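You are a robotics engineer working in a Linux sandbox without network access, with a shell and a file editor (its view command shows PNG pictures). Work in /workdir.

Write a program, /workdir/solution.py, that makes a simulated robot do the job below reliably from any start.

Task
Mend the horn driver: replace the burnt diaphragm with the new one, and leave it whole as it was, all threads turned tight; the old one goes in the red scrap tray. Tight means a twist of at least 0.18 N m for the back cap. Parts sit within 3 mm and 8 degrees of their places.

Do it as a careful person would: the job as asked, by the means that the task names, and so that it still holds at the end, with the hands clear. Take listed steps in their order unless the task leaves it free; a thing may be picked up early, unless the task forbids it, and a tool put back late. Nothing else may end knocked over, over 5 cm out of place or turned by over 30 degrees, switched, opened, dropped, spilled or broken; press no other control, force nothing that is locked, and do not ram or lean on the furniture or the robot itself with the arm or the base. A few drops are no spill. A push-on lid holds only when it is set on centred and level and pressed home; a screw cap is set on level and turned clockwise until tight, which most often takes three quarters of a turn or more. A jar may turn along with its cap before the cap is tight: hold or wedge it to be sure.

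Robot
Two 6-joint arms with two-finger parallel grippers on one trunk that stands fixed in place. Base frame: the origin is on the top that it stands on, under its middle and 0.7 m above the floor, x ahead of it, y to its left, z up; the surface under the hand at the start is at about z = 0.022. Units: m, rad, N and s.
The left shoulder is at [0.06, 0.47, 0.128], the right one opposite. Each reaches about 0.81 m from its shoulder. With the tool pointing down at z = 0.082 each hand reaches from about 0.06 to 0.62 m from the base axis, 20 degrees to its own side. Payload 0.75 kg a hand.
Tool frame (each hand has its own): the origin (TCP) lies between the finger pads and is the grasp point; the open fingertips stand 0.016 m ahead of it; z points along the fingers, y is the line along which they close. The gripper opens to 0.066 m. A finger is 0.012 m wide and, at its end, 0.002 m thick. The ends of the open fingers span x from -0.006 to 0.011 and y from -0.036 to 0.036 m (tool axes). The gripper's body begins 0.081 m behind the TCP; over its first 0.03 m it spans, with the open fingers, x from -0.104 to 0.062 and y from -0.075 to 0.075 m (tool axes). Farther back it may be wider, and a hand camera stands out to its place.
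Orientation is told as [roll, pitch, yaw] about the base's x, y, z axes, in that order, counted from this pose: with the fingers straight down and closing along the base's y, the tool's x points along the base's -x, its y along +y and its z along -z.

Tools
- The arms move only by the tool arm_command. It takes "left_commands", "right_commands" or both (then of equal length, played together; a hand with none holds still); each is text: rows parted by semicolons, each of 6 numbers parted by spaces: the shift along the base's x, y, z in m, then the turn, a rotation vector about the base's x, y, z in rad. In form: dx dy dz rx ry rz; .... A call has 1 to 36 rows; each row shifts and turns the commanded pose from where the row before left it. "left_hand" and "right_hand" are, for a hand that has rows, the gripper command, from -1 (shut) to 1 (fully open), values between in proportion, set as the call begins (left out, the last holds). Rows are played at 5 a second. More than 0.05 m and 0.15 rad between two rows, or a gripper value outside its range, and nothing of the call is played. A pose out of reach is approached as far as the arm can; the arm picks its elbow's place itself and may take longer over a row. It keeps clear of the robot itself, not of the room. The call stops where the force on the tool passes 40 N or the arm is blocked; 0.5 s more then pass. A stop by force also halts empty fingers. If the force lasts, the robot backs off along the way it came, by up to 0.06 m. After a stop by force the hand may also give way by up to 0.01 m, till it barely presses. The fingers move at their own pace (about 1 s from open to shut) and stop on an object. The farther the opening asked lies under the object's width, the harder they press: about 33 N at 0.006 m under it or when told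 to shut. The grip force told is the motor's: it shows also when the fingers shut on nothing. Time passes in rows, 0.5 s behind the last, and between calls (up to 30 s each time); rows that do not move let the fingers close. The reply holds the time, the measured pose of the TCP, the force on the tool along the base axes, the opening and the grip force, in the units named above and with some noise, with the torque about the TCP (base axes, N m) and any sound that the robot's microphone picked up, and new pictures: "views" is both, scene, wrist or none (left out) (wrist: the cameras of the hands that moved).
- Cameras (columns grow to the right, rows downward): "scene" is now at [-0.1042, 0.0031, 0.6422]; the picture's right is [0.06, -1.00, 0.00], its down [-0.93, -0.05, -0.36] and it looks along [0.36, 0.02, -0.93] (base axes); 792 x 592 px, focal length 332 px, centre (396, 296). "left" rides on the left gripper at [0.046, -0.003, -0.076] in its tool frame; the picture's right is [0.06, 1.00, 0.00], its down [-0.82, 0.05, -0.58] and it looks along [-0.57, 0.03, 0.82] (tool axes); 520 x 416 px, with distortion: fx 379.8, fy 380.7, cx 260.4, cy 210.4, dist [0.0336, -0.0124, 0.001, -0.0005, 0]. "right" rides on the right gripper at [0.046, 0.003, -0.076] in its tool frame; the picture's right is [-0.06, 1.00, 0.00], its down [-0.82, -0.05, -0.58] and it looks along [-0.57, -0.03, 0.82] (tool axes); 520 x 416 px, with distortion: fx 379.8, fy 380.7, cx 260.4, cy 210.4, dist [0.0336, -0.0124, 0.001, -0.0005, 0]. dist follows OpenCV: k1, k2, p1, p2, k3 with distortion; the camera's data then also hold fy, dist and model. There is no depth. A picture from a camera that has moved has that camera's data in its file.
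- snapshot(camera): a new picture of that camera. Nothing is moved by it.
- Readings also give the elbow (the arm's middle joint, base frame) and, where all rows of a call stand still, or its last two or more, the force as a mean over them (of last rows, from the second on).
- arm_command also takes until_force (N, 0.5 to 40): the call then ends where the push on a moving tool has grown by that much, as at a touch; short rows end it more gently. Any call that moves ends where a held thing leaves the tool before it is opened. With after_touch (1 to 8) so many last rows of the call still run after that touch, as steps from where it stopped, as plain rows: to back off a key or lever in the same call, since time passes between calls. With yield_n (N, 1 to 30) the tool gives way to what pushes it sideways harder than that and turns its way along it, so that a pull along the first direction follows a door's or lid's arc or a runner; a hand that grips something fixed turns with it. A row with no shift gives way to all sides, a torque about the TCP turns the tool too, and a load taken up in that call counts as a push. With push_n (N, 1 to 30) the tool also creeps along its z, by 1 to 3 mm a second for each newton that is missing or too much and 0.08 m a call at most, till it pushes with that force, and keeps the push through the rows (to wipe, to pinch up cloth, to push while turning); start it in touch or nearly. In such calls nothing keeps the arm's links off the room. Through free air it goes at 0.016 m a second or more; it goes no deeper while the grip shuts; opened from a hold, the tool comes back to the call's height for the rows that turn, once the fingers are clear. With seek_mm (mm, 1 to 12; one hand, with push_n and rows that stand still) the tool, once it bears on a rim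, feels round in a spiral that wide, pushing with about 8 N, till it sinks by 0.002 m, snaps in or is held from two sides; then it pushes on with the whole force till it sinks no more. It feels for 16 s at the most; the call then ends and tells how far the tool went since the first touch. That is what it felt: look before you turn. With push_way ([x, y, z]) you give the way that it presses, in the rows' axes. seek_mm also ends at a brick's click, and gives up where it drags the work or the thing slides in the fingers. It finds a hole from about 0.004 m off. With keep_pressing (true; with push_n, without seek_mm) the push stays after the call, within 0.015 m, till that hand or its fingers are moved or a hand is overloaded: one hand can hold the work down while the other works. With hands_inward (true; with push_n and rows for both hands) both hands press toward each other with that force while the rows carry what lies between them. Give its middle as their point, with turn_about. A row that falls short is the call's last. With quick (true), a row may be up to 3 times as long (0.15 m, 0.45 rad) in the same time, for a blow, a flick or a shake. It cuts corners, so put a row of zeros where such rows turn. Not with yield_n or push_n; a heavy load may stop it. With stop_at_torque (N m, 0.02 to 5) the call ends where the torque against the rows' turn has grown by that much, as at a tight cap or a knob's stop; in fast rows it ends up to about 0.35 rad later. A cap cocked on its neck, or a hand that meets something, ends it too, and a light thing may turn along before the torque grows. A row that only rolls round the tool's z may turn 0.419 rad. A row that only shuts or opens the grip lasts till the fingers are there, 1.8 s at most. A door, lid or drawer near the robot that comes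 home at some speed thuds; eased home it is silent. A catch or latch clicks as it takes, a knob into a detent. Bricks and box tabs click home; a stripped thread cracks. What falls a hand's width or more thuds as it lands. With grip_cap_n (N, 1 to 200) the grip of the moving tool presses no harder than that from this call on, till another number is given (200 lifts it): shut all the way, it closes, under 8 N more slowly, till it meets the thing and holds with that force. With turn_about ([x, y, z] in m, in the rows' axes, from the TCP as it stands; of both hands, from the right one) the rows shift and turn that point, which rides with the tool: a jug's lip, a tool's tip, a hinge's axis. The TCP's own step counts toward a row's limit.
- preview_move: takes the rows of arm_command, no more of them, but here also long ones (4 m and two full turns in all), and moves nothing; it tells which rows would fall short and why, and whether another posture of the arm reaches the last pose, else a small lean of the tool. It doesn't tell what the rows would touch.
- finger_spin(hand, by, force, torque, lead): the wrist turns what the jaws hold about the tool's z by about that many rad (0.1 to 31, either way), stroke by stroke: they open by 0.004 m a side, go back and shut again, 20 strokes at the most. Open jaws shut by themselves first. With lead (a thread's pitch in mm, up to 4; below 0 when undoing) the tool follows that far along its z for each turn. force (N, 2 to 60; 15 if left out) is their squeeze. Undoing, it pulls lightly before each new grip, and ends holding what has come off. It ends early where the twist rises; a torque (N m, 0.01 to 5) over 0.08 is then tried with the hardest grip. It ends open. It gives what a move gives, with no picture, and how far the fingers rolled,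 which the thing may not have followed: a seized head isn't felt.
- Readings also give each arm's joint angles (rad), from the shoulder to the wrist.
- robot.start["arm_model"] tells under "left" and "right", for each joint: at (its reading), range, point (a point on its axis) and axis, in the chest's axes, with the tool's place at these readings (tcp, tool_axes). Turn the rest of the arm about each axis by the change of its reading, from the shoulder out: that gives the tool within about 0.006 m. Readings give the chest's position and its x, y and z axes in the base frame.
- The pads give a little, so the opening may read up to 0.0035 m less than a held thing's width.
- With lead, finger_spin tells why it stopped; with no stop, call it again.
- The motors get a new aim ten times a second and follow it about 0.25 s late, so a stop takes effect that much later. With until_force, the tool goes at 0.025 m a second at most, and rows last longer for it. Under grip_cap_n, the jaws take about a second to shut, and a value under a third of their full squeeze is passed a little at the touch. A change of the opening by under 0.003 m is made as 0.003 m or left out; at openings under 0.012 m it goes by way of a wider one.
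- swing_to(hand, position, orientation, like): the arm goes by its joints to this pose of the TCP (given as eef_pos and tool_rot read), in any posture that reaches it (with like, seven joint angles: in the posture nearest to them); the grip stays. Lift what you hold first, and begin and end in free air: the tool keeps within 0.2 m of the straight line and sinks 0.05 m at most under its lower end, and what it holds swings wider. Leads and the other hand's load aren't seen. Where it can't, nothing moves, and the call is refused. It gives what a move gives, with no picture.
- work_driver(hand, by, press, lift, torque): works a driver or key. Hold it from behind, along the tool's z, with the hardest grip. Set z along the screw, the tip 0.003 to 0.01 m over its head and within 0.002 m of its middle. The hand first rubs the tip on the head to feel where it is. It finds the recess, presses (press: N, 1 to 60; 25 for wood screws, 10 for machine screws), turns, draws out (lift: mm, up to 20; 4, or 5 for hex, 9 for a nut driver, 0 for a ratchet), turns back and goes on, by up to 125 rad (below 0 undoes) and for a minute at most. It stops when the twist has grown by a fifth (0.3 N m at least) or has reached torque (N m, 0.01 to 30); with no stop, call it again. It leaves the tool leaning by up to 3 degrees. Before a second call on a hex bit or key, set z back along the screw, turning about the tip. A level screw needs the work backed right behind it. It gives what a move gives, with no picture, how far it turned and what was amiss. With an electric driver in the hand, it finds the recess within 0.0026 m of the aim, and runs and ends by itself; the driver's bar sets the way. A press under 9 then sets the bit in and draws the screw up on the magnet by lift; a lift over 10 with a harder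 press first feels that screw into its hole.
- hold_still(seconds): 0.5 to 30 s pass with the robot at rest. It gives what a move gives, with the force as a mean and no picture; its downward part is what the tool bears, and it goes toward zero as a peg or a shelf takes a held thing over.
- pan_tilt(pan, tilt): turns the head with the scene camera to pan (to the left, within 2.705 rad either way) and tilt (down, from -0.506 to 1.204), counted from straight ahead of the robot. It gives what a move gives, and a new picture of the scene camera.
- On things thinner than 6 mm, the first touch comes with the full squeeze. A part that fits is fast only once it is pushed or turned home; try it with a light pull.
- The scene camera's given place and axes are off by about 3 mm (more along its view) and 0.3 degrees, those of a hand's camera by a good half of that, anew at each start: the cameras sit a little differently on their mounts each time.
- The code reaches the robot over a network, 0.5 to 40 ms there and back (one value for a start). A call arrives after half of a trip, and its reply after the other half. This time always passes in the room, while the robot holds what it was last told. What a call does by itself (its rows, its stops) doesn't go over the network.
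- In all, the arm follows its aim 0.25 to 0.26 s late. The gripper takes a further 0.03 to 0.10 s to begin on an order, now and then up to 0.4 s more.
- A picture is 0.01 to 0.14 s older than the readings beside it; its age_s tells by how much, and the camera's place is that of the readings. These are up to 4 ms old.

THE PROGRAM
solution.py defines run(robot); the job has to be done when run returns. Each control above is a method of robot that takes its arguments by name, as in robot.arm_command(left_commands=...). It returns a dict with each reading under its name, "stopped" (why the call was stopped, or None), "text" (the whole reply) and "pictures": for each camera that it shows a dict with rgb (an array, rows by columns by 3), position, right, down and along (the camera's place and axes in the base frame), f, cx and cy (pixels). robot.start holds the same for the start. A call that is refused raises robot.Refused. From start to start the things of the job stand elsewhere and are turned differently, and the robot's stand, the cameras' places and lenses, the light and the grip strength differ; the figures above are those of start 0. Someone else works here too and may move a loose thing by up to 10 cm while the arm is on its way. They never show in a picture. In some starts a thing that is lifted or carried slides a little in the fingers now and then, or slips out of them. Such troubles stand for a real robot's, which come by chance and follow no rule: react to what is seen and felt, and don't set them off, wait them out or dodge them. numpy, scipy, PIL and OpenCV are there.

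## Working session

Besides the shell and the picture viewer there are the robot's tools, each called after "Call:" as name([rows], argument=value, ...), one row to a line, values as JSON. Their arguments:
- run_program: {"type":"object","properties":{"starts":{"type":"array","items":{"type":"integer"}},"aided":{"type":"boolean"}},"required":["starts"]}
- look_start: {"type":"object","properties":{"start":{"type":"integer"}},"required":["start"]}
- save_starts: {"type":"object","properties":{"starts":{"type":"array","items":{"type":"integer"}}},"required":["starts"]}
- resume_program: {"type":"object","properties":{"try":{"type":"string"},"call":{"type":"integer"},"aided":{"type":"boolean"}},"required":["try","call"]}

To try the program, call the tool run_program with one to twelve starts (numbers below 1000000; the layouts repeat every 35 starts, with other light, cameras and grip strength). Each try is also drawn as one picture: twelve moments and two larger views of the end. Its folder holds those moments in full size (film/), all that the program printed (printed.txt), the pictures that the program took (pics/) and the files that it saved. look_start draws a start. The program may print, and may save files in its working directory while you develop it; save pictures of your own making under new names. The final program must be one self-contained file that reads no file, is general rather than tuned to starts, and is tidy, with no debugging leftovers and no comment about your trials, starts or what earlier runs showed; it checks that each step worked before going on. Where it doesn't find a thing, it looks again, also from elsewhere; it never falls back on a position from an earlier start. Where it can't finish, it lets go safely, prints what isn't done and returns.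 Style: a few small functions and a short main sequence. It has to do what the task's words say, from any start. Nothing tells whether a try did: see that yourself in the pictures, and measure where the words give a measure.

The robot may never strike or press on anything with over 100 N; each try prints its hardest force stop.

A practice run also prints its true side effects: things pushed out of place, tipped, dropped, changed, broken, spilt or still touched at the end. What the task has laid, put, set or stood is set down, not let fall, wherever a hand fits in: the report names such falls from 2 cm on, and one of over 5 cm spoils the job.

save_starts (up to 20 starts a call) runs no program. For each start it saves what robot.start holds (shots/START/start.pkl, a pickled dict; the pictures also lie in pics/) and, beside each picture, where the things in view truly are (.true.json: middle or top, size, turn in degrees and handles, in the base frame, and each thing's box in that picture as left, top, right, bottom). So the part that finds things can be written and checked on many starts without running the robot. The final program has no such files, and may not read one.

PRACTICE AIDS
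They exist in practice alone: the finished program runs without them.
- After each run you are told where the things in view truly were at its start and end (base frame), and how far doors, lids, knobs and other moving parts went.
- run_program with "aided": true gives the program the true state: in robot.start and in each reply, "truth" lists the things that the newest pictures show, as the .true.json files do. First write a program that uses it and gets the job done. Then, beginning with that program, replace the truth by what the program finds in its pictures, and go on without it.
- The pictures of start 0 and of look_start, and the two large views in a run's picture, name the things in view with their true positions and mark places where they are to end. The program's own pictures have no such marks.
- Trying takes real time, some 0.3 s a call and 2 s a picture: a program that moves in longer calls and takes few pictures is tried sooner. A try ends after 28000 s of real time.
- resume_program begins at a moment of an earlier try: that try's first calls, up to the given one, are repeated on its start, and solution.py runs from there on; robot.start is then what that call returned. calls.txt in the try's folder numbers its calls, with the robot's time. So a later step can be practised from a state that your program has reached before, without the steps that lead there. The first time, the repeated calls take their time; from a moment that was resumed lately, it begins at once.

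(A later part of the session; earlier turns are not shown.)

```bash
cd /workdir/runs; sed -n '/## screw_on/,$p' 017_start12/log.txt | grep -v '^      T' | sed -n '/SEATED/,$p' | grep -v -E 'miss|see driver' | head -n 48 | cut -c1-250
```

```text
   SEATED [-0.2 0.3 0.1 -0.6 -4.3 0.0]
275 404s r d[-0.9 -0.1 36.2 -7.8 3.0 -1002.0] -> [140.0 -47.3 174.7] [-46.4 19.2] 1.4 F -0.8 0.4 1.3 Mz -0.01 w 0.066 0.1 
276 406s r d[0.1 -0.8 -7.4 5.7 35.7 -1.8] -> [139.1 -49.1 162.9] [-10.7 25.3] 1.394 F -0.5 -1.6 0.9 Mz 0.0 w 0.066 0.0 
277 407s r d[1.1 1.2 4.4 3.6 -0.5 4.5] -> [139.4 -47.8 166.7] [-10.0 25.0] 1.405 F -0.6 -2.4 -0.3 Mz 0.04 w 0.066 0.1 
   278 see back cap q 0.99 [141.6 -49.3 50.7] tilt[-1.9 3.4] yaw -0.010 moved [-0.0 0.1 2.7]
279 409s r d[0.0 0.0 0.0 -27.4 38.3 2599.6] -> [140.4 -47.7 167.3] [-2.8 39.5] -2.286 F -0.6 -4.9 -2.2 Mz -0.02 w 0.066 0.1 
280 412s r d[1.5 -2.2 -38.2 33.7 -6.1 -2.9] -> [141.2 -50.0 127.8] [-6.8 5.9] -2.281 F -0.8 3.0 1.0 Mz 0.03 w 0.066 0.2 
281 413s r d[0.8 0.4 0.6 2.0 -0.4 -1.7] -> [143.7 -50.3 127.6] [-8.9 5.0] -2.286 F 0.2 0.2 -0.2 Mz 0.01 w 0.066 0.1 
282 415s r d[-1.7 0.4 1.4 -1.5 0.3 4.1] -> [141.1 -50.0 130.0] [-7.7 9.4] -2.286 F -0.1 -1.6 -0.5 Mz 0.0 w 0.066 0.0 
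   283 see back cap q 0.94 [141.3 -49.4 51.0] tilt[-7.0 -3.5] yaw -0.010 moved [-0.3 -0.0 0.3]
284 417s r d[0.1 0.5 -26.0 2.9 -0.4 0.8] -> [140.6 -49.4 99.6] [-4.5 13.1] -2.283 F -0.4 1.4 -0.3 Mz 0.02 w 0.066 0.1 
285 418s r d[0.1 0.3 4.2 -5.7 1.0 -0.2] -> [140.9 -49.6 103.0] [-5.7 19.4] -2.283 F 0.4 2.2 -1.3 Mz 0.0 w 0.066 0.0 
286 420s r d[0.0 0.0 0.0 0.0 0.0 0.0] hand=-0.09 -> [140.3 -49.8 103.2] [-4.3 19.5] -2.281 F -1.2 0.4 -0.3 Mz -0.01 w 0.0406 27.4 
   CAP 0.05102368664726206
## tighten_stroke 5.2
287 421s r d[0.8 -1.8 -10.5 -18.9 2.1 -2.5] -> [140.6 -49.6 102.9] [-5.0 18.8] -2.279 F -1.0 -1.0 5.4 Mz -0.08 w 0.0406 27.1 
288 424s r d[0.0 0.0 -1.7 72.2 -11.9 -5199.5] rque=0.30 -> [141.2 -50.0 101.2] [-13.5 15.1] -1.192 F -1.1 -3.6 2.5 Mz 0.02 w 0.0406 27.2 
289 425s r d[-0.8 1.8 10.5 18.9 -2.1 2.5] -> [141.2 -50.1 101.3] [-14.9 18.9] -1.197 F -0.4 -1.7 -6.1 Mz -0.02 w 0.0406 26.9 
290 427s r d[0.0 0.0 0.0 0.0 0.0 0.0] hand=1.00 -> [141.0 -50.0 101.2] [-12.3 17.7] -1.197 F -0.2 -0.7 0.3 Mz 0.02 w 0.0655 0.1 
291 431s r d[0.0 0.0 0.0 -82.7 -86.6 5193.8] -> [141.7 -50.5 103.7] [-4.6 16.0] -2.291 F -0.2 -0.3 -0.4 Mz -0.01 w 0.0655 0.1 
   292 see back cap q 0.92 [141.4 -49.4 49.5] tilt[-7.5 -4.0] yaw -0.010 moved [-0.2 -0.0 -1.5]
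293 432s r d[-1.3 1.4 -1.3 7.7 -1.4 8.8] -> [139.6 -48.6 103.8] [-7.0 8.7] -2.281 F -0.3 0.2 -0.8 Mz 0.02 w 0.0655 0.1 
294 434s r d[0.8 -0.5 -1.4 0.6 -0.1 -1.9] -> [140.4 -48.1 102.4] [-6.6 3.0] -2.279 F -0.5 -1.5 -1.3 Mz 0.02 w 0.0655 0.0 
295 435s r d[-0.2 -1.0 0.0 -4.8 0.9 -0.0] -> [140.3 -49.0 102.5] [-6.2 6.6] -2.278 F 0.0 -0.3 -1.2 Mz -0.01 w 0.0655 0.1 
296 437s r d[0.0 0.0 0.0 0.0 0.0 0.0] hand=-0.09 -> [140.3 -49.7 102.7] [-4.4 10.3] -2.278 F -1.2 -2.5 0.8 Mz 0.02 w 0.0406 27.0 
   CAP 0.04949088345689371
## tighten_stroke 5.2
297 437s r d[0.8 -1.8 -10.6 -18.9 2.1 -2.5] -> [140.2 -49.6 102.6] [-4.3 8.9] -2.276 F 0.2 -0.7 15.0 Mz 0.03 w 0.0406 27.1 
298 441s r d[0.0 0.0 -1.7 74.6 6.7 -5199.5] rque=0.30 -> [141.1 -49.8 100.3] [-18.9 9.7] -1.192 F -1.5 -4.2 7.8 Mz 0.07 w 0.0406 27.1 
299 442s r d[-0.8 1.8 10.5 18.9 -2.1 2.5] -> [141.1 -49.8 100.4] [-18.5 8.8] -1.194 F 0.3 -1.8 -0.1 Mz 0.06 w 0.0406 27.0 
300 443s r d[0.0 0.0 0.0 0.0 0.0 0.0] hand=1.00 -> [140.6 -50.7 101.1] [-16.3 14.0] -1.194 F -0.5 -3.4 -1.6 Mz 0.0 w 0.0655 0.1 
301 447s r d[0.0 0.0 0.0 -85.0 -105.0 5190.5] -> [140.0 -50.3 100.1] [-6.3 9.5] -2.292 F 1.2 0.5 -0.7 Mz -0.03 w 0.0655 0.2 
   302 see back cap q 0.90 [141.6 -49.4 47.9] tilt[-4.8 -3.0] yaw -0.010 moved [-0.1 -0.0 -1.6]
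303 448s r d[0.2 0.9 0.9 3.0 -0.5 10.0] -> [140.1 -47.5 103.9] [-6.4 0.2] -2.273 F 0.6 2.3 1.0 Mz 0.01 w 0.0655 0.1 
304 449s r d[0.0 -1.8 -3.1 -3.7 0.7 -9.0] -> [140.7 -50.1 101.1] [-4.8 8.2] -2.286 F -0.2 -2.0 -0.8 Mz -0.01 w 0.0655 0.1 
305 451s r d[-0.6 0.8 0.0 3.4 -0.6 1.6] -> [140.7 -48.5 100.9] [-6.4 0.3] -2.288 F -0.5 1.8 1.0 Mz -0.02 w 0.0655 0.1 
306 452s r d[-0.6 -0.8 0.0 -4.4 0.8 6.0] -> [140.7 -50.0 100.3] [-5.5 7.4] -2.285 F 0.4 -0.7 -1.0 Mz 0.03 w 0.0655 0.1 
307 453s r d[-0.6 0.7 0.0 2.8 -0.5 1.6] -> [139.0 -48.4 100.4] [-7.3 2.3] -2.278 F -0.4 1.5 0.7 Mz 0.02 w 0.0655 0.0 
308 455s r d[1.1 -0.9 0.0 -3.3 0.6 -3.0] -> [139.3 -50.0 100.4] [-7.1 8.7] -2.278 F -0.2 -0.9 -0.3 Mz 0.02 w 0.0655 0.0 
309 456s r d[0.0 0.0 0.0 0.0 0.0 0.0] hand=-0.09 -> [139.6 -50.5 100.4] [-5.1 10.9] -2.278 F 0.2 0.1 0.6 Mz 0.01 w 0.0405 26.8 
   CAP 0.04791375374368075
## tighten_stroke 5.2
310 457s r d[0.8 -1.8 -10.5 -18.9 2.1 -2.5] -> [139.6 -50.4 100.4] [-6.4 9.4] -2.279 F -0.6 -1.1 13.8 Mz 0.05 w 0.0405 26.8 
311 461s r d[0.0 0.0 -1.7 70.7 -3.8 -5199.5] rque=0.30 -> [141.4 -50.5 97.9] [-20.8 8.9] -1.192 F -0.8 -5.7 9.8 Mz 0.04 w 0.0405 26.6 
312 461s r d[-0.8 1.9 10.5 18.9 -2.1 2.4] -> [141.5 -50.6 97.9] [-20.7 9.0] -1.196 F -0.1 -2.1 -0.2 Mz 0.06 w 0.0405 26.8 
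313 463s r d[0.0 0.0 0.0 0.0 0.0 0.0] hand=1.00 -> [141.1 -50.6 98.0] [-18.9 9.8] -1.196 F 0.3 -1.2 -0.2 Mz 0.03 w 0.0655 0.2 
314 466s r d[0.0 0.0 0.0 -81.1 -94.6 5191.4] -> [139.5 -51.4 97.7] [-7.8 10.8] -2.293 F -0.8 -4.4 -2.4 Mz -0.04 w 0.0655 0.0 
   315 see back cap q 0.93 [141.6 -49.4 46.2] tilt[-3.8 -2.3] yaw -0.010 moved [-0.0 0.0 -1.7]
```

```bash
cd /workdir/runs; sed -n '/## screw_on/,$p' 017_start12/log.txt | grep -v '^      T' | sed -n '/CAP 0.046/,$p' | grep -v -E 'miss|see driver' | head -n 26 | sed -E 's/ d\[[-0-9.]+ [-0-9.]+ [-0-9.]+ [-0-9.]+ [-0-9.]+ / d[/' | cut -c1-290;  sed -n '/## screw_on/,$p' 017_start4/log.txt | grep -v '^      T' | grep -v -E 'miss|see driver' | tail -n 16 | sed -E 's/ d\[[-0-9.]+ [-0-9.]+ [-0-9.]+ [-0-9.]+ [-0-9.]+ / d[/'| cut -c1-290
```

```text
   CAP 0.04624991950784894
## tighten_stroke 2.426737943436795
323 477s r d[-2.5] -> [141.0 -48.9 99.8] [-5.5 -1.8] -2.285 F -1.3 -2.4 15.0 Mz 0.01 w 0.0406 26.9 
324 479s r d[-2426.3] rque=0.30 -> [140.6 -49.5 98.8] [-15.9 -12.1] 1.58 F -1.0 -4.9 14.7 Mz 0.06 w 0.0406 27.3 
325 486s r d[-1499.8] rque=0.15 -> [140.5 -49.0 98.3] [-21.2 -6.0] 0.276 F -0.4 -2.0 -0.4 Mz -0.05 w 0.0406 26.7 stopped in row 28 (right hand): the torque grew by the amount asked; the commanded pose is now the measured one stopped in row 28 (right hand): the torque grew by the amount ask
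326 487s r d[-1476.3] rque=0.15 -> [140.5 -49.0 98.3] [-23.3 -5.7] 0.238 F -0.5 -1.8 0.1 Mz -0.24 w 0.0406 27.0 stopped in row 3 (right hand): the torque grew by the amount asked; the commanded pose is now the measured one stopped in row 3 (right hand): the torque grew by the amount asked;
327 488s r d[-1438.4] rque=0.15 -> [140.5 -49.0 98.3] [-26.4 -5.8] 0.215 F -0.4 -2.1 0.1 Mz -0.18 w 0.0406 27.0 stopped in row 3 (right hand): the torque grew by the amount asked; the commanded pose is now the measured one stopped in row 3 (right hand): the torque grew by the amount asked;
328 489s r d[-1415.2] rque=0.15 -> [140.4 -49.0 98.4] [-29.8 -3.8] 0.192 F -0.6 -1.7 0.4 Mz -0.11 w 0.0406 27.3 stopped in row 3 (right hand): the torque grew by the amount asked; the commanded pose is now the measured one stopped in row 3 (right hand): the torque grew by the amount asked;
329 490s r d[-1391.9] rque=0.15 -> [140.4 -49.0 98.4] [-28.6 -4.9] 0.171 F -0.1 -1.5 0.3 Mz -0.18 w 0.0406 26.8 stopped in row 3 (right hand): the torque grew by the amount asked; the commanded pose is now the measured one stopped in row 3 (right hand): the torque grew by the amount asked;
330 491s r d[-1370.9] rque=0.15 -> [140.4 -49.0 98.4] [-32.9 -3.3] 0.161 F -0.9 -1.9 0.5 Mz -0.1 w 0.0406 27.4 stopped in row 3 (right hand): the torque grew by the amount asked; the commanded pose is now the measured one stopped in row 3 (right hand): the torque grew by the amount asked; 
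331 492s r d[-1360.8] rque=0.15 -> [140.4 -48.9 98.4] [-31.0 -2.4] 0.143 F -0.3 -2.4 0.4 Mz -0.17 w 0.0406 27.2 stopped in row 3 (right hand): the torque grew by the amount asked; the commanded pose is now the measured one stopped in row 3 (right hand): the torque grew by the amount asked;
332 493s r d[-1342.7] rque=0.15 -> [140.3 -48.9 98.4] [-36.8 -4.1] 0.138 F -0.5 -1.6 -0.2 Mz -0.03 w 0.0406 27.4 stopped in row 3 (right hand): the torque grew by the amount asked; the commanded pose is now the measured one stopped in row 3 (right hand): the torque grew by the amount asked
333 494s r d[-1337.3] rque=0.15 -> [140.3 -48.9 98.4] [-36.9 -3.0] 0.134 F -1.0 -3.0 0.4 Mz -0.05 w 0.0406 27.1 stopped in row 3 (right hand): the torque grew by the amount asked; the commanded pose is now the measured one stopped in row 3 (right hand): the torque grew by the amount asked;
334 495s r d[-1333.3] rque=0.15 -> [140.3 -48.9 98.4] [-36.9 -2.7] 0.127 F -2.0 -1.6 0.0 Mz -0.02 w 0.0406 27.2 stopped in row 3 (right hand): the torque grew by the amount asked; the commanded pose is now the measured one stopped in row 3 (right hand): the torque grew by the amount asked;
335 496s r d[-1326.2] rque=0.15 -> [140.3 -48.9 98.4] [-35.0 -2.3] 0.122 F -0.5 0.1 0.0 Mz -0.06 w 0.0405 26.9 stopped in row 3 (right hand): the torque grew by the amount asked; the commanded pose is now the measured one stopped in row 3 (right hand): the torque grew by the amount asked; 
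336 497s r d[-1321.4] rque=0.15 -> [140.3 -48.9 98.4] [-35.0 -2.1] 0.117 F -0.1 -3.6 -1.0 Mz -0.08 w 0.0404 26.5 stopped in row 3 (right hand): the torque grew by the amount asked; the commanded pose is now the measured one stopped in row 3 (right hand): the torque grew by the amount asked
337 498s r d[-1316.3] rque=0.15 -> [140.2 -48.9 98.4] [-40.2 -0.5] 0.112 F -0.4 -1.8 -0.5 Mz -0.09 w 0.0404 26.0 stopped in row 3 (right hand): the torque grew by the amount asked; the commanded pose is now the measured one stopped in row 3 (right hand): the torque grew by the amount asked
338 499s r d[-1310.9] rque=0.15 -> [140.1 -48.9 98.4] [-40.2 -0.1] 0.101 F 0.0 -2.3 -0.5 Mz -0.06 w 0.0406 27.1 stopped in row 3 (right hand): the torque grew by the amount asked; the commanded pose is now the measured one stopped in row 3 (right hand): the torque grew by the amount asked;
339 500s r d[-1299.5] rque=0.15 -> [140.1 -48.9 98.5] [-42.1 -0.2] 0.077 F -0.9 -2.5 0.5 Mz -0.25 w 0.0406 27.2 stopped in row 3 (right hand): the torque grew by the amount asked; the commanded pose is now the measured one stopped in row 3 (right hand): the torque grew by the amount asked;
340 501s r d[-1275.6] rque=0.15 -> [140.1 -48.9 98.5] [-42.0 -0.3] 0.054 F -1.7 -1.4 0.3 Mz -0.22 w 0.0405 26.7 stopped in row 3 (right hand): the torque grew by the amount asked; the commanded pose is now the measured one stopped in row 3 (right hand): the torque grew by the amount asked;
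341 502s r d[-1252.7] rque=0.15 -> [140.0 -48.8 98.5] [-45.1 0.7] 0.051 F -1.0 -2.3 0.5 Mz -0.05 w 0.0405 27.4 stopped in row 3 (right hand): the torque grew by the amount asked; the commanded pose is now the measured one stopped in row 3 (right hand): the torque grew by the amount asked; 
342 503s r d[-1249.0] rque=0.15 -> [140.0 -48.8 98.5] [-44.1 1.9] 0.047 F -1.2 -2.6 0.3 Mz -0.03 w 0.0405 27.1 stopped in row 3 (right hand): the torque grew by the amount asked; the commanded pose is now the measured one stopped in row 3 (right hand): the torque grew by the amount asked; 
343 504s r d[-1245.0] rque=0.15 -> [140.1 -48.8 98.5] [-45.1 2.2] 0.04 F -0.5 -1.8 0.7 Mz -0.07 w 0.0405 26.6 stopped in row 3 (right hand): the torque grew by the amount asked; the commanded pose is now the measured one stopped in row 3 (right hand): the torque grew by the amount asked; t
344 505s r d[-1238.2] rque=0.15 -> [140.1 -48.8 98.5] [-45.1 2.2] 0.039 F -0.2 -3.1 -0.3 Mz -0.01 w 0.0405 27.0 stopped in row 3 (right hand): the torque grew by the amount asked; the commanded pose is now the measured one stopped in row 3 (right hand): the torque grew by the amount asked;
345 506s r d[2.4] -> [140.2 -48.9 98.5] [-45.1 2.2] 0.039 F 1.2 2.2 -13.0 Mz 0.05 w 0.0405 26.5 
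346 508s r d[0.0] hand=1.00 -> [139.7 -49.0 98.5] [-44.0 0.3] 0.039 F 0.1 -2.1 -1.0 Mz 0.04 w 0.066 0.0 
   CAP 0.04609402353359468
## tighten_stroke 1.9369762959953984
351 524s r d[-1.6] -> [146.0 -61.4 97.5] [24.8 37.0] -2.318 F -1.6 -4.9 13.8 Mz 0.04 w 0.0403 32.7 
352 525s r d[-1935.4] rque=0.30 -> [146.2 -60.9 96.7] [23.1 31.9] 2.04 F -0.8 -1.5 11.2 Mz 0.06 w 0.0403 33.1 
353 532s r d[-1498.8] rque=0.15 -> [146.6 -61.1 95.4] [21.1 26.9] 0.548 F -0.9 -0.6 12.2 Mz 0.18 w 0.0403 33.1 
354 533s r d[-50.0] rque=0.15 -> [146.6 -61.1 95.4] [19.4 26.8] 0.506 F -0.3 -0.6 12.0 Mz 0.24 w 0.0403 32.6 
355 535s r d[-50.0] rque=0.15 -> [146.6 -61.1 95.4] [17.7 27.0] 0.471 F -2.2 -5.0 10.6 Mz 0.33 w 0.0403 33.9 
356 536s r d[-60.0] -> [146.6 -61.1 95.4] [18.6 27.0] 0.422 F -0.8 -3.8 11.8 Mz 0.46 w 0.0403 32.9 
357 536s r d[1.6] -> [146.6 -61.1 95.4] [18.7 26.9] 0.419 F -0.6 -3.2 0.1 Mz 0.48 w 0.0403 32.9 
358 538s r d[0.0] hand=1.00 -> [146.1 -61.4 95.5] [22.9 29.3] 0.373 F -0.1 -1.7 -1.1 Mz 0.0 w 0.0661 0.1 
   359 see back cap q 0.80 [139.8 -49.1 45.1] tilt[4.2 -0.5] yaw -0.000 moved [-0.1 0.0 -1.0]
## free_hand
360 540s r d[0.0] hand=1.00 -> [146.1 -61.3 95.7] [22.9 29.3] 0.372 F -1.1 -2.4 -0.2 Mz 0.05 w 0.0661 0.0 
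361 543s r d[2.3] -> [146.8 -58.9 148.3] [21.4 30.7] 0.368 F 0.1 1.8 0.3 Mz -0.03 w 0.0661 0.0 
362 546s r d[1187.9] -> [178.4 -269.2 263.8] [51.8 44.0] 1.553 F 2.0 2.4 1.2 Mz 0.01 w 0.0661 0.0 
363 546s r d[1.1] -> [178.3 -269.9 264.1] [52.8 46.0] 1.554 F -0.4 0.2 1.9 Mz 0.02 w 0.0661 0.0 
```

```bash
cd /workdir/runs; f() { sed -E 's/ d\[([-0-9.]+ [-0-9.]+ [-0-9.]+) [-0-9.]+ [-0-9.]+ / d[\1 /; s/; the commanded.*//' | cut -c1-190; }; for s in 6 7 13 15; do echo "== $s"; grep -v -E 'miss|see driver|T new|T burnt|T clamp' 017_start$s/log.txt | grep -m1 -B11 -A9 'left the tool' | f; done
```

```text
== 6
   70 see back cap q 0.82 [143.6 -48.3 50.8] tilt[-2.7 5.1] yaw 0.000 moved [-0.3 0.4 -0.2]
71 117s r d[-0.1 -0.2 -18.8 1.1] -> [143.5 -51.3 102.7] [-14.6 19.7] 2.416 F 0.3 3.2 0.1 Mz 0.06 w 0.0658 0.0 
72 119s r d[-0.3 -1.4 -1.3 0.0] -> [143.2 -54.5 100.4] [-13.9 31.0] 2.417 F -0.5 -2.4 -2.3 Mz 0.03 w 0.0658 0.0 
73 120s r d[0.4 2.1 -0.1 0.2] -> [143.8 -52.6 100.5] [-17.5 19.5] 2.416 F 0.3 2.0 -0.2 Mz 0.0 w 0.0658 0.1 
74 121s r d[-0.4 0.1 0.0 0.9] -> [143.5 -51.9 100.7] [-16.6 17.4] 2.416 F 0.3 2.5 -0.1 Mz -0.02 w 0.0658 0.1 
   75 see back cap q 0.81 [143.6 -48.3 51.0] tilt[-2.9 4.3] yaw 0.000 moved [-0.2 0.3 0.0]
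76 123s r d[0.0 0.0 0.0 0.0] hand=-0.09 -> [143.1 -51.9 100.7] [-16.0 16.7] 2.422 F 0.8 1.0 0.0 Mz 0.05 w 0.0406 21.7 
      T back cap [0.14, -0.05, 0.074] 165.0 0
77 126s r d[0.1 0.0 35.0 -2.1] -> [143.9 -50.7 135.9] [-18.6 15.2] 2.417 F 0.3 2.2 -1.0 Mz -0.04 w 0.0406 21.0 
      T back cap [0.14, -0.049, 0.109] 165.0 0
   78 see back cap q 0.89 [144.3 -47.6 86.1] tilt[-9.6 -0.3] yaw -0.005 moved [-0.5 -0.2 -0.1]
79 128s r d[118.2 -48.5 2.9 -300.2] -> [245.6 -92.9 135.0] [-9.4 21.4] 2.157 F 0.2 -0.6 0.4 Mz 0.02 w 0.0297 0.0 stopped in row 6 (right hand): the held thing left the tool
      T back cap [0.22, -0.135, 0.023] 26.0 180
!! TROUBLE stopped in row 6 (right hand): the held thing left the tool
## free_hand
80 130s r d[0.0 0.0 0.0 0.0] hand=1.00 -> [245.6 -92.9 135.0] [-9.4 21.4] 2.157 F 0.9 -0.3 -0.3 Mz 0.0 w 0.0658 0.1 
## survey
81 131s r d[0.2 0.2 13.6 -1.1] -> [246.0 -92.6 148.1] [-4.9 32.7] 2.157 F -0.7 -0.1 0.3 Mz 0.03 w 0.0658 0.0 
82 134s r d[-76.4 -170.8 110.7 -544.3] -> [171.5 -260.1 263.5] [-32.0 21.5] 1.618 F 1.6 3.3 2.4 Mz -0.02 w 0.0658 0.0 
83 134s r d[1.0 3.7 -2.0 3.3] -> [171.4 -260.2 263.1] [-30.9 21.7] 1.613 F 0.2 0.1 2.4 Mz 0.01 w 0.0658 0.0 
84 pan_tilt {'pan': 0.0, 'tilt': 1.2} None
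== 7
   67 see back cap q 0.94 [141.6 -52.2 50.8] tilt[-3.3 3.9] yaw 0.000 moved [-0.3 -0.1 -0.2]
68 113s r d[-0.2 -1.3 -19.5 -0.2] -> [140.9 -51.2 106.9] [0.3 -17.0] 2.373 F -0.1 2.3 1.2 Mz 0.02 w 0.0657 0.1 
69 115s r d[0.1 0.5 -1.3 0.1] -> [140.5 -52.0 102.6] [6.9 10.0] 2.375 F 0.6 1.0 -0.5 Mz 0.0 w 0.0657 0.1 
70 116s r d[0.7 1.4 3.0 -1.0] -> [141.8 -50.0 105.7] [5.6 2.9] 2.368 F 0.6 1.4 -0.5 Mz 0.0 w 0.0657 0.0 
71 117s r d[-0.6 -0.6 0.0 7.3] -> [141.3 -51.4 105.9] [5.4 11.4] 2.377 F -0.8 -2.3 -1.4 Mz -0.01 w 0.0657 0.0 
72 118s r d[0.2 0.8 -0.0 -0.0] -> [141.9 -50.1 106.3] [4.9 2.2] 2.377 F 0.4 1.8 0.0 Mz 0.0 w 0.0657 0.1 
73 120s r d[-0.7 -0.6 -0.7 1.3] -> [142.0 -51.0 105.6] [3.4 6.4] 2.377 F 0.9 3.0 0.0 Mz 0.0 w 0.0657 0.0 
   74 see back cap q 0.86 [141.5 -52.2 51.2] tilt[-0.0 4.6] yaw 0.000 moved [-0.5 -0.1 0.2]
75 121s r d[-0.7 0.8 -0.0 2.1] -> [141.2 -50.5 105.6] [3.4 6.4] 2.377 F -0.2 -0.8 -1.7 Mz 0.0 w 0.0657 0.0 
76 123s r d[0.0 0.0 0.0 0.0] hand=-0.09 -> [141.2 -50.4 105.8] [4.9 5.0] 2.375 F -0.7 0.1 0.5 Mz 0.01 w 0.0407 23.8 
      T back cap [0.14, -0.05, 0.074] 134.0 0
77 126s r d[0.0 0.0 35.0 0.3] -> [141.8 -48.1 141.5] [2.8 0.1] 2.379 F 1.5 1.6 -0.9 Mz -0.03 w 0.0297 0.1 stopped in row 10 (right hand): the held thing left the tool
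      T back cap [0.14, -0.05, 0.074] 126.0 0
!! TROUBLE stopped in row 10 (right hand): the held thing left the tool
## free_hand
78 128s r d[0.0 0.0 0.0 0.0] hand=1.00 -> [141.7 -48.4 141.6] [2.8 2.9] 2.377 F -1.4 -2.7 -0.8 Mz 0.0 w 0.0657 0.1 
## survey
79 130s r d[0.0 0.2 12.1 0.1] -> [142.2 -46.5 154.4] [2.0 5.0] 2.377 F 0.6 -0.2 0.0 Mz 0.01 w 0.0657 0.1 
80 132s r d[27.1 -211.7 109.4 -806.2] -> [168.5 -255.8 267.3] [-4.0 9.0] 1.576 F 2.1 2.5 1.5 Mz 0.05 w 0.0657 0.1 
81 133s r d[1.0 3.7 -2.1 3.2] -> [169.0 -256.2 267.3] [-5.0 11.0] 1.574 F -0.2 -0.9 -0.1 Mz 0.03 w 0.0657 0.0 
82 pan_tilt {'pan': 0.0, 'tilt': 1.2} None
== 13
   70 see back cap q 0.91 [136.5 -49.9 51.0] tilt[0.3 5.3] yaw 0.005 moved [0.1 0.3 -0.0]
71 117s r d[0.0 0.2 -19.1 0.4] -> [140.5 -52.6 99.6] [-2.7 14.0] 2.445 F -1.6 -0.2 -1.3 Mz 0.03 w 0.0659 0.0 
72 118s r d[0.1 2.2 -0.0 0.8] -> [141.5 -49.2 99.9] [-8.1 -5.0] 2.445 F 0.3 0.9 0.3 Mz 0.02 w 0.0659 0.1 
73 120s r d[-0.9 -1.2 -0.0 1.5] -> [140.8 -51.8 100.0] [-5.6 7.3] 2.445 F -1.0 -1.4 -2.1 Mz -0.02 w 0.0659 0.0 
74 121s r d[-0.2 1.3 -0.0 1.1] -> [139.9 -50.7 100.4] [-8.2 4.2] 2.445 F 0.0 -0.7 -2.0 Mz 0.0 w 0.0659 0.1 
75 122s r d[0.6 -0.1 0.0 -1.5] -> [140.2 -49.7 100.4] [-7.7 -1.4] 2.445 F -0.1 1.2 -0.2 Mz -0.01 w 0.0659 0.1 
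76 124s r d[0.4 -0.8 0.0 -1.2] -> [141.0 -50.0 100.4] [-7.7 -1.4] 2.445 F 0.9 0.9 -0.3 Mz 0.02 w 0.0659 0.0 
   77 see back cap q 0.82 [136.5 -49.9 51.0] tilt[-1.4 4.4] yaw 0.005 moved [0.0 0.3 0.0]
78 125s r d[-0.2 -0.9 0.0 -0.0] -> [140.7 -51.0 100.7] [-6.9 5.8] 2.445 F 0.9 0.0 -1.5 Mz 0.05 w 0.0659 0.1 
79 127s r d[0.0 0.0 0.0 0.0] hand=-0.09 -> [140.4 -50.8 101.0] [-5.4 4.5] 2.443 F -0.3 -1.7 -0.1 Mz -0.03 w 0.0406 20.3 
      T back cap [0.14, -0.05, 0.074] 178.0 1
80 129s r d[0.1 0.0 35.0 -0.7] -> [140.7 -48.9 125.4] [-5.1 1.7] 2.444 F -0.4 -0.1 -0.7 Mz 0.04 w 0.0296 0.1 stopped in row 7 (right hand): the held thing left the tool
      T back cap [0.14, -0.05, 0.074] -179.0 0
!! TROUBLE stopped in row 7 (right hand): the held thing left the tool
## free_hand
81 131s r d[0.0 0.0 0.0 0.0] hand=1.00 -> [140.7 -48.9 125.4] [-5.1 1.7] 2.444 F -0.3 -0.9 0.0 Mz -0.03 w 0.0659 0.1 
## survey
82 133s r d[0.0 0.0 22.6 -0.3] -> [140.8 -47.9 147.0] [-3.0 10.4] 2.444 F 0.4 1.1 -0.9 Mz -0.02 w 0.0659 0.0 
83 135s r d[33.4 -212.8 111.0 -817.5] -> [174.2 -257.1 263.7] [-25.4 5.4] 1.634 F 1.8 2.9 2.1 Mz 0.04 w 0.0659 0.0 
84 136s r d[1.0 3.7 -2.1 3.2] -> [173.7 -257.3 263.8] [-23.4 5.6] 1.632 F -0.1 0.3 0.8 Mz -0.01 w 0.0659 0.1 
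85 pan_tilt {'pan': 0.0, 'tilt': 1.2} None
== 15
68 116s r d[-0.8 0.1 0.0 2.0] -> [136.3 -46.5 120.1] [11.9 -5.1] 2.34 F 0.1 1.2 -0.6 Mz 0.01 w 0.0657 0.1 
   69 see back cap q 0.89 [145.2 -50.3 50.4] tilt[1.1 -0.6] yaw -0.008 moved [0.1 0.1 -0.6]
70 118s r d[-0.3 0.2 -21.2 -0.1] -> [135.0 -47.0 99.4] [14.7 -8.0] 2.339 F 0.2 1.3 -0.7 Mz 0.04 w 0.0657 0.0 
71 120s r d[1.0 0.6 0.0 -2.0] -> [135.9 -45.4 98.8] [10.4 -15.0] 2.34 F 1.1 4.6 0.5 Mz 0.0 w 0.0657 0.1 
72 121s r d[-0.2 -0.9 -0.0 0.1] -> [135.3 -46.9 98.7] [11.2 -8.7] 2.34 F 0.5 1.9 -1.6 Mz -0.01 w 0.0657 0.0 
73 122s r d[0.7 0.5 0.0 -1.4] -> [135.3 -47.1 99.4] [11.9 -7.9] 2.342 F -0.4 -1.1 -1.5 Mz 0.02 w 0.0657 0.0 
74 124s r d[0.7 0.7 0.0 -6.6] -> [136.1 -45.3 99.5] [9.6 -17.2] 2.337 F 0.5 3.3 -0.6 Mz 0.01 w 0.0657 0.0 
75 125s r d[-0.2 -1.1 -0.0 0.1] -> [135.8 -46.8 99.4] [9.7 -10.1] 2.335 F 0.0 2.7 -0.6 Mz 0.0 w 0.0657 0.1 
   76 see back cap q 0.79 [145.2 -50.3 51.0] tilt[2.8 1.1] yaw -0.008 moved [0.1 0.1 -0.0]
77 126s r d[0.4 -0.1 0.0 -1.0] -> [136.3 -46.9 99.5] [9.7 -10.1] 2.335 F 0.7 2.0 -0.7 Mz -0.02 w 0.0657 0.0 
78 128s r d[0.0 0.0 0.0 0.0] hand=-0.09 -> [135.9 -46.7 99.5] [13.9 -11.7] 2.332 F 0.7 4.9 1.0 Mz 0.05 w 0.0405 33.0 
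79 130s r d[-0.1 0.0 35.0 1.4] -> [135.6 -46.7 122.2] [10.3 -13.7] 2.333 F -0.3 -0.3 0.3 Mz 0.03 w 0.0295 0.0 stopped in row 6 (right hand): the held thing left the tool
      T back cap [0.14, -0.05, 0.074] 163.0 0
!! TROUBLE stopped in row 6 (right hand): the held thing left the tool
## free_hand
80 132s r d[0.0 0.0 0.0 0.0] hand=1.00 -> [135.5 -46.7 122.2] [10.3 -13.7] 2.333 F -0.9 -0.5 0.4 Mz 0.02 w 0.0657 0.0 
## survey
81 134s r d[-0.0 0.0 24.7 1.0] -> [135.4 -45.7 145.3] [11.8 -12.3] 2.335 F 0.6 1.5 -0.4 Mz 0.02 w 0.0657 0.0 
82 137s r d[25.8 -210.6 111.7 -800.0] -> [162.3 -253.8 263.0] [-10.3 -11.7] 1.543 F 1.2 3.2 1.8 Mz 0.01 w 0.0657 0.1 
83 137s r d[0.9 3.7 -2.0 3.2] -> [162.6 -253.6 261.7] [-7.1 -4.8] 1.541 F -0.6 -1.7 -1.1 Mz 0.03 w 0.0657 0.1 
84 pan_tilt {'pan': 0.0, 'tilt': 1.2} None
```

```bash
cd /workdir/runs; cat > /workdir/dev/f.sh <<'E'
#!/bin/sh
sed -E 's/ d\[([-0-9.]+ [-0-9.]+ [-0-9.]+) [-0-9.]+ [-0-9.]+ / d[\1 /; s/; the commanded.*//' | cut -c1-${1:-170}
E
chmod +x /workdir/dev/f.sh; F=/workdir/dev/f.sh; for s in 13 19; do echo "== $s"; grep -v -E 'miss|see driver|T new|T burnt|T clamp' 017_start$s/log.txt | grep -B2 -A2 -E '^[0-9].*left the tool' | $F; done; echo == 15; grep -E '##|!!|see |scene|T horn|T back' 017_start15/log.txt | sed -n '/left the tool/,$p' | head -n 44 | $F 130
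```

```text
== 13
79 127s r d[0.0 0.0 0.0 0.0] hand=-0.09 -> [140.4 -50.8 101.0] [-5.4 4.5] 2.443 F -0.3 -1.7 -0.1 Mz -0.03 w 0.0406 20.3 
      T back cap [0.14, -0.05, 0.074] 178.0 1
80 129s r d[0.1 0.0 35.0 -0.7] -> [140.7 -48.9 125.4] [-5.1 1.7] 2.444 F -0.4 -0.1 -0.7 Mz 0.04 w 0.0296 0.1 stopped in row 7 (right hand): the held thing left the tool
      T back cap [0.14, -0.05, 0.074] -179.0 0
!! TROUBLE stopped in row 7 (right hand): the held thing left the tool
--
      T back cap [0.138, -0.05, 0.107] -173.0 0
   138 see back cap q 0.84 [135.5 -48.3 85.2] tilt[-0.6 0.6] yaw 0.004 moved [-0.0 0.1 0.0]
139 212s r d[118.4 -57.9 3.8 -308.8] -> [255.3 -108.6 134.1] [-1.4 10.2] 2.215 F 0.7 -0.2 -2.9 Mz -0.02 w 0.0296 0.1 stopped in row 6 (right hand): the held thing left th
      T back cap [0.168, -0.172, 0.031] 93.0 136
!! TROUBLE stopped in row 6 (right hand): the held thing left the tool
== 19
790 1118s r d[0.1 1.9 8.2 1.0] -> [255.4 -113.8 99.1] [6.1 -44.5] 2.07 F 1.4 2.9 -0.2 Mz 0.01 w 0.0406 33.1 
      T back cap [0.258, -0.115, 0.071] -116.0 1
791 1119s r d[2.3 1.3 -18.9 -3.8] -> [257.2 -113.2 81.1] [20.2 -18.7] 2.063 F -0.6 -1.4 0.6 Mz -0.02 w 0.03 0.1 stopped in row 6 (right hand): the held thing left the too
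      T back cap [0.257, -0.116, 0.023] -115.0 0
!! TROUBLE stopped in row 6 (right hand): the held thing left the tool
--
      T back cap [0.256, -0.116, 0.053] -114.0 0
   819 see back cap q 0.84 [257.0 -111.8 30.8] tilt[-15.3 -1.3] yaw 0.010 moved [0.3 0.1 0.2]
820 1159s r d[0.0 0.0 69.2 3.5] -> [254.7 -112.5 119.7] [12.7 -27.3] 2.072 F 0.4 0.5 0.6 Mz 0.04 w 0.03 0.1 stopped in row 9 (right hand): the held thing left the tool
      T back cap [0.212, -0.153, 0.023] -98.0 0
!! TROUBLE stopped in row 9 (right hand): the held thing left the tool
== 15
!! TROUBLE stopped in row 6 (right hand): the held thing left the tool
## free_hand
## survey
scene driver [145.0 -50.4 0.0] tilt[0.0 0.0] yaw -0.007 0.8515625
## find back cap
## inspect back cap [144.9 -50.4 73.7]
   90 see driver q 0.75 [143.8 -49.4 0.1] tilt[6.8 -6.0] yaw -0.006 moved [-1.2 1.0 0.1]
   90 see back cap q 1.00 [145.2 -50.0 50.0] tilt[-3.3 3.5] yaw -0.007 moved [0.2 0.4 -1.0]
## set_aside back cap
## pick back cap
## unscrew
   94 see driver q 0.96 [144.8 -50.3 -0.1] tilt[-0.3 1.4] yaw -0.005 moved [-0.2 0.1 -0.1]
   94 see back cap q 1.00 [145.2 -50.2 50.1] tilt[-2.9 2.9] yaw -0.007 moved [0.2 0.2 2.1]
   99 see driver q 0.97 [146.2 -50.9 -0.5] tilt[-0.6 -0.1] yaw -0.012 moved [1.2 -0.5 -0.5]
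   99 see back cap q 0.96 [144.9 -50.4 50.9] tilt[-1.8 -1.8] yaw -0.007 moved [-0.1 0.0 0.8]
      T back cap [0.14, -0.05, 0.073] 163.0 0
      T back cap [0.137, -0.038, 0.074] -107.0 0
      T horn driver magnet [0.137, -0.038, 0.036] -1.0 0
   115 see driver q 0.38 [124.1 -22.7 -6.1] tilt[44.9 -4.7] yaw -0.020 moved [-20.9 27.7 -6.1]
!! TROUBLE the driver is not where it was
## free_hand
## survey
scene driver [142.2 -38.3 0.0] tilt[0.0 0.0] yaw 1.557 0.81640625
## find back cap
## inspect back cap [142.2 -38.3 51.0]
   125 see driver q 0.94 [141.1 -37.6 -0.0] tilt[0.4 -1.5] yaw 1.551 moved [-1.1 0.7 -0.0]
   125 see back cap q 0.94 [142.4 -38.1 50.4] tilt[-4.2 4.5] yaw 1.557 moved [0.2 0.2 -0.6]
## set_aside back cap
## pick back cap
## unscrew
   129 see driver q 0.95 [142.2 -38.4 0.2] tilt[0.4 0.2] yaw 1.557 moved [0.0 -0.1 0.2]
   129 see back cap q 0.95 [142.4 -38.0 50.4] tilt[-4.5 1.8] yaw 1.557 moved [0.2 0.3 2.4]
   133 see driver q 0.90 [143.2 -38.4 -0.2] tilt[-1.6 0.2] yaw 1.554 moved [1.0 -0.1 -0.2]
   133 see back cap q 0.94 [142.1 -38.2 50.9] tilt[0.0 -1.3] yaw 1.557 moved [-0.1 0.1 0.5]
      T back cap [0.137, -0.038, 0.074] -108.0 0
      T back cap [0.137, -0.039, 0.074] -97.0 0
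      T horn driver magnet [0.137, -0.039, 0.036] 9.0 0
   147 see driver q 0.54 [138.7 -33.9 -4.8] tilt[82.6 -165.9] yaw 1.664 moved [-3.5 4.4 -4.8]
   147 see back cap q 0.15 [138.5 -33.1 54.5] tilt[2.8 0.9] yaw 1.557 moved [-3.7 5.2 3.5]
!! TROUBLE the back cap is not where it should be
## free_hand
## survey
scene driver [142.0 -39.1 0.0] tilt[0.0 0.0] yaw 1.716 0.8046875
## find back cap
```

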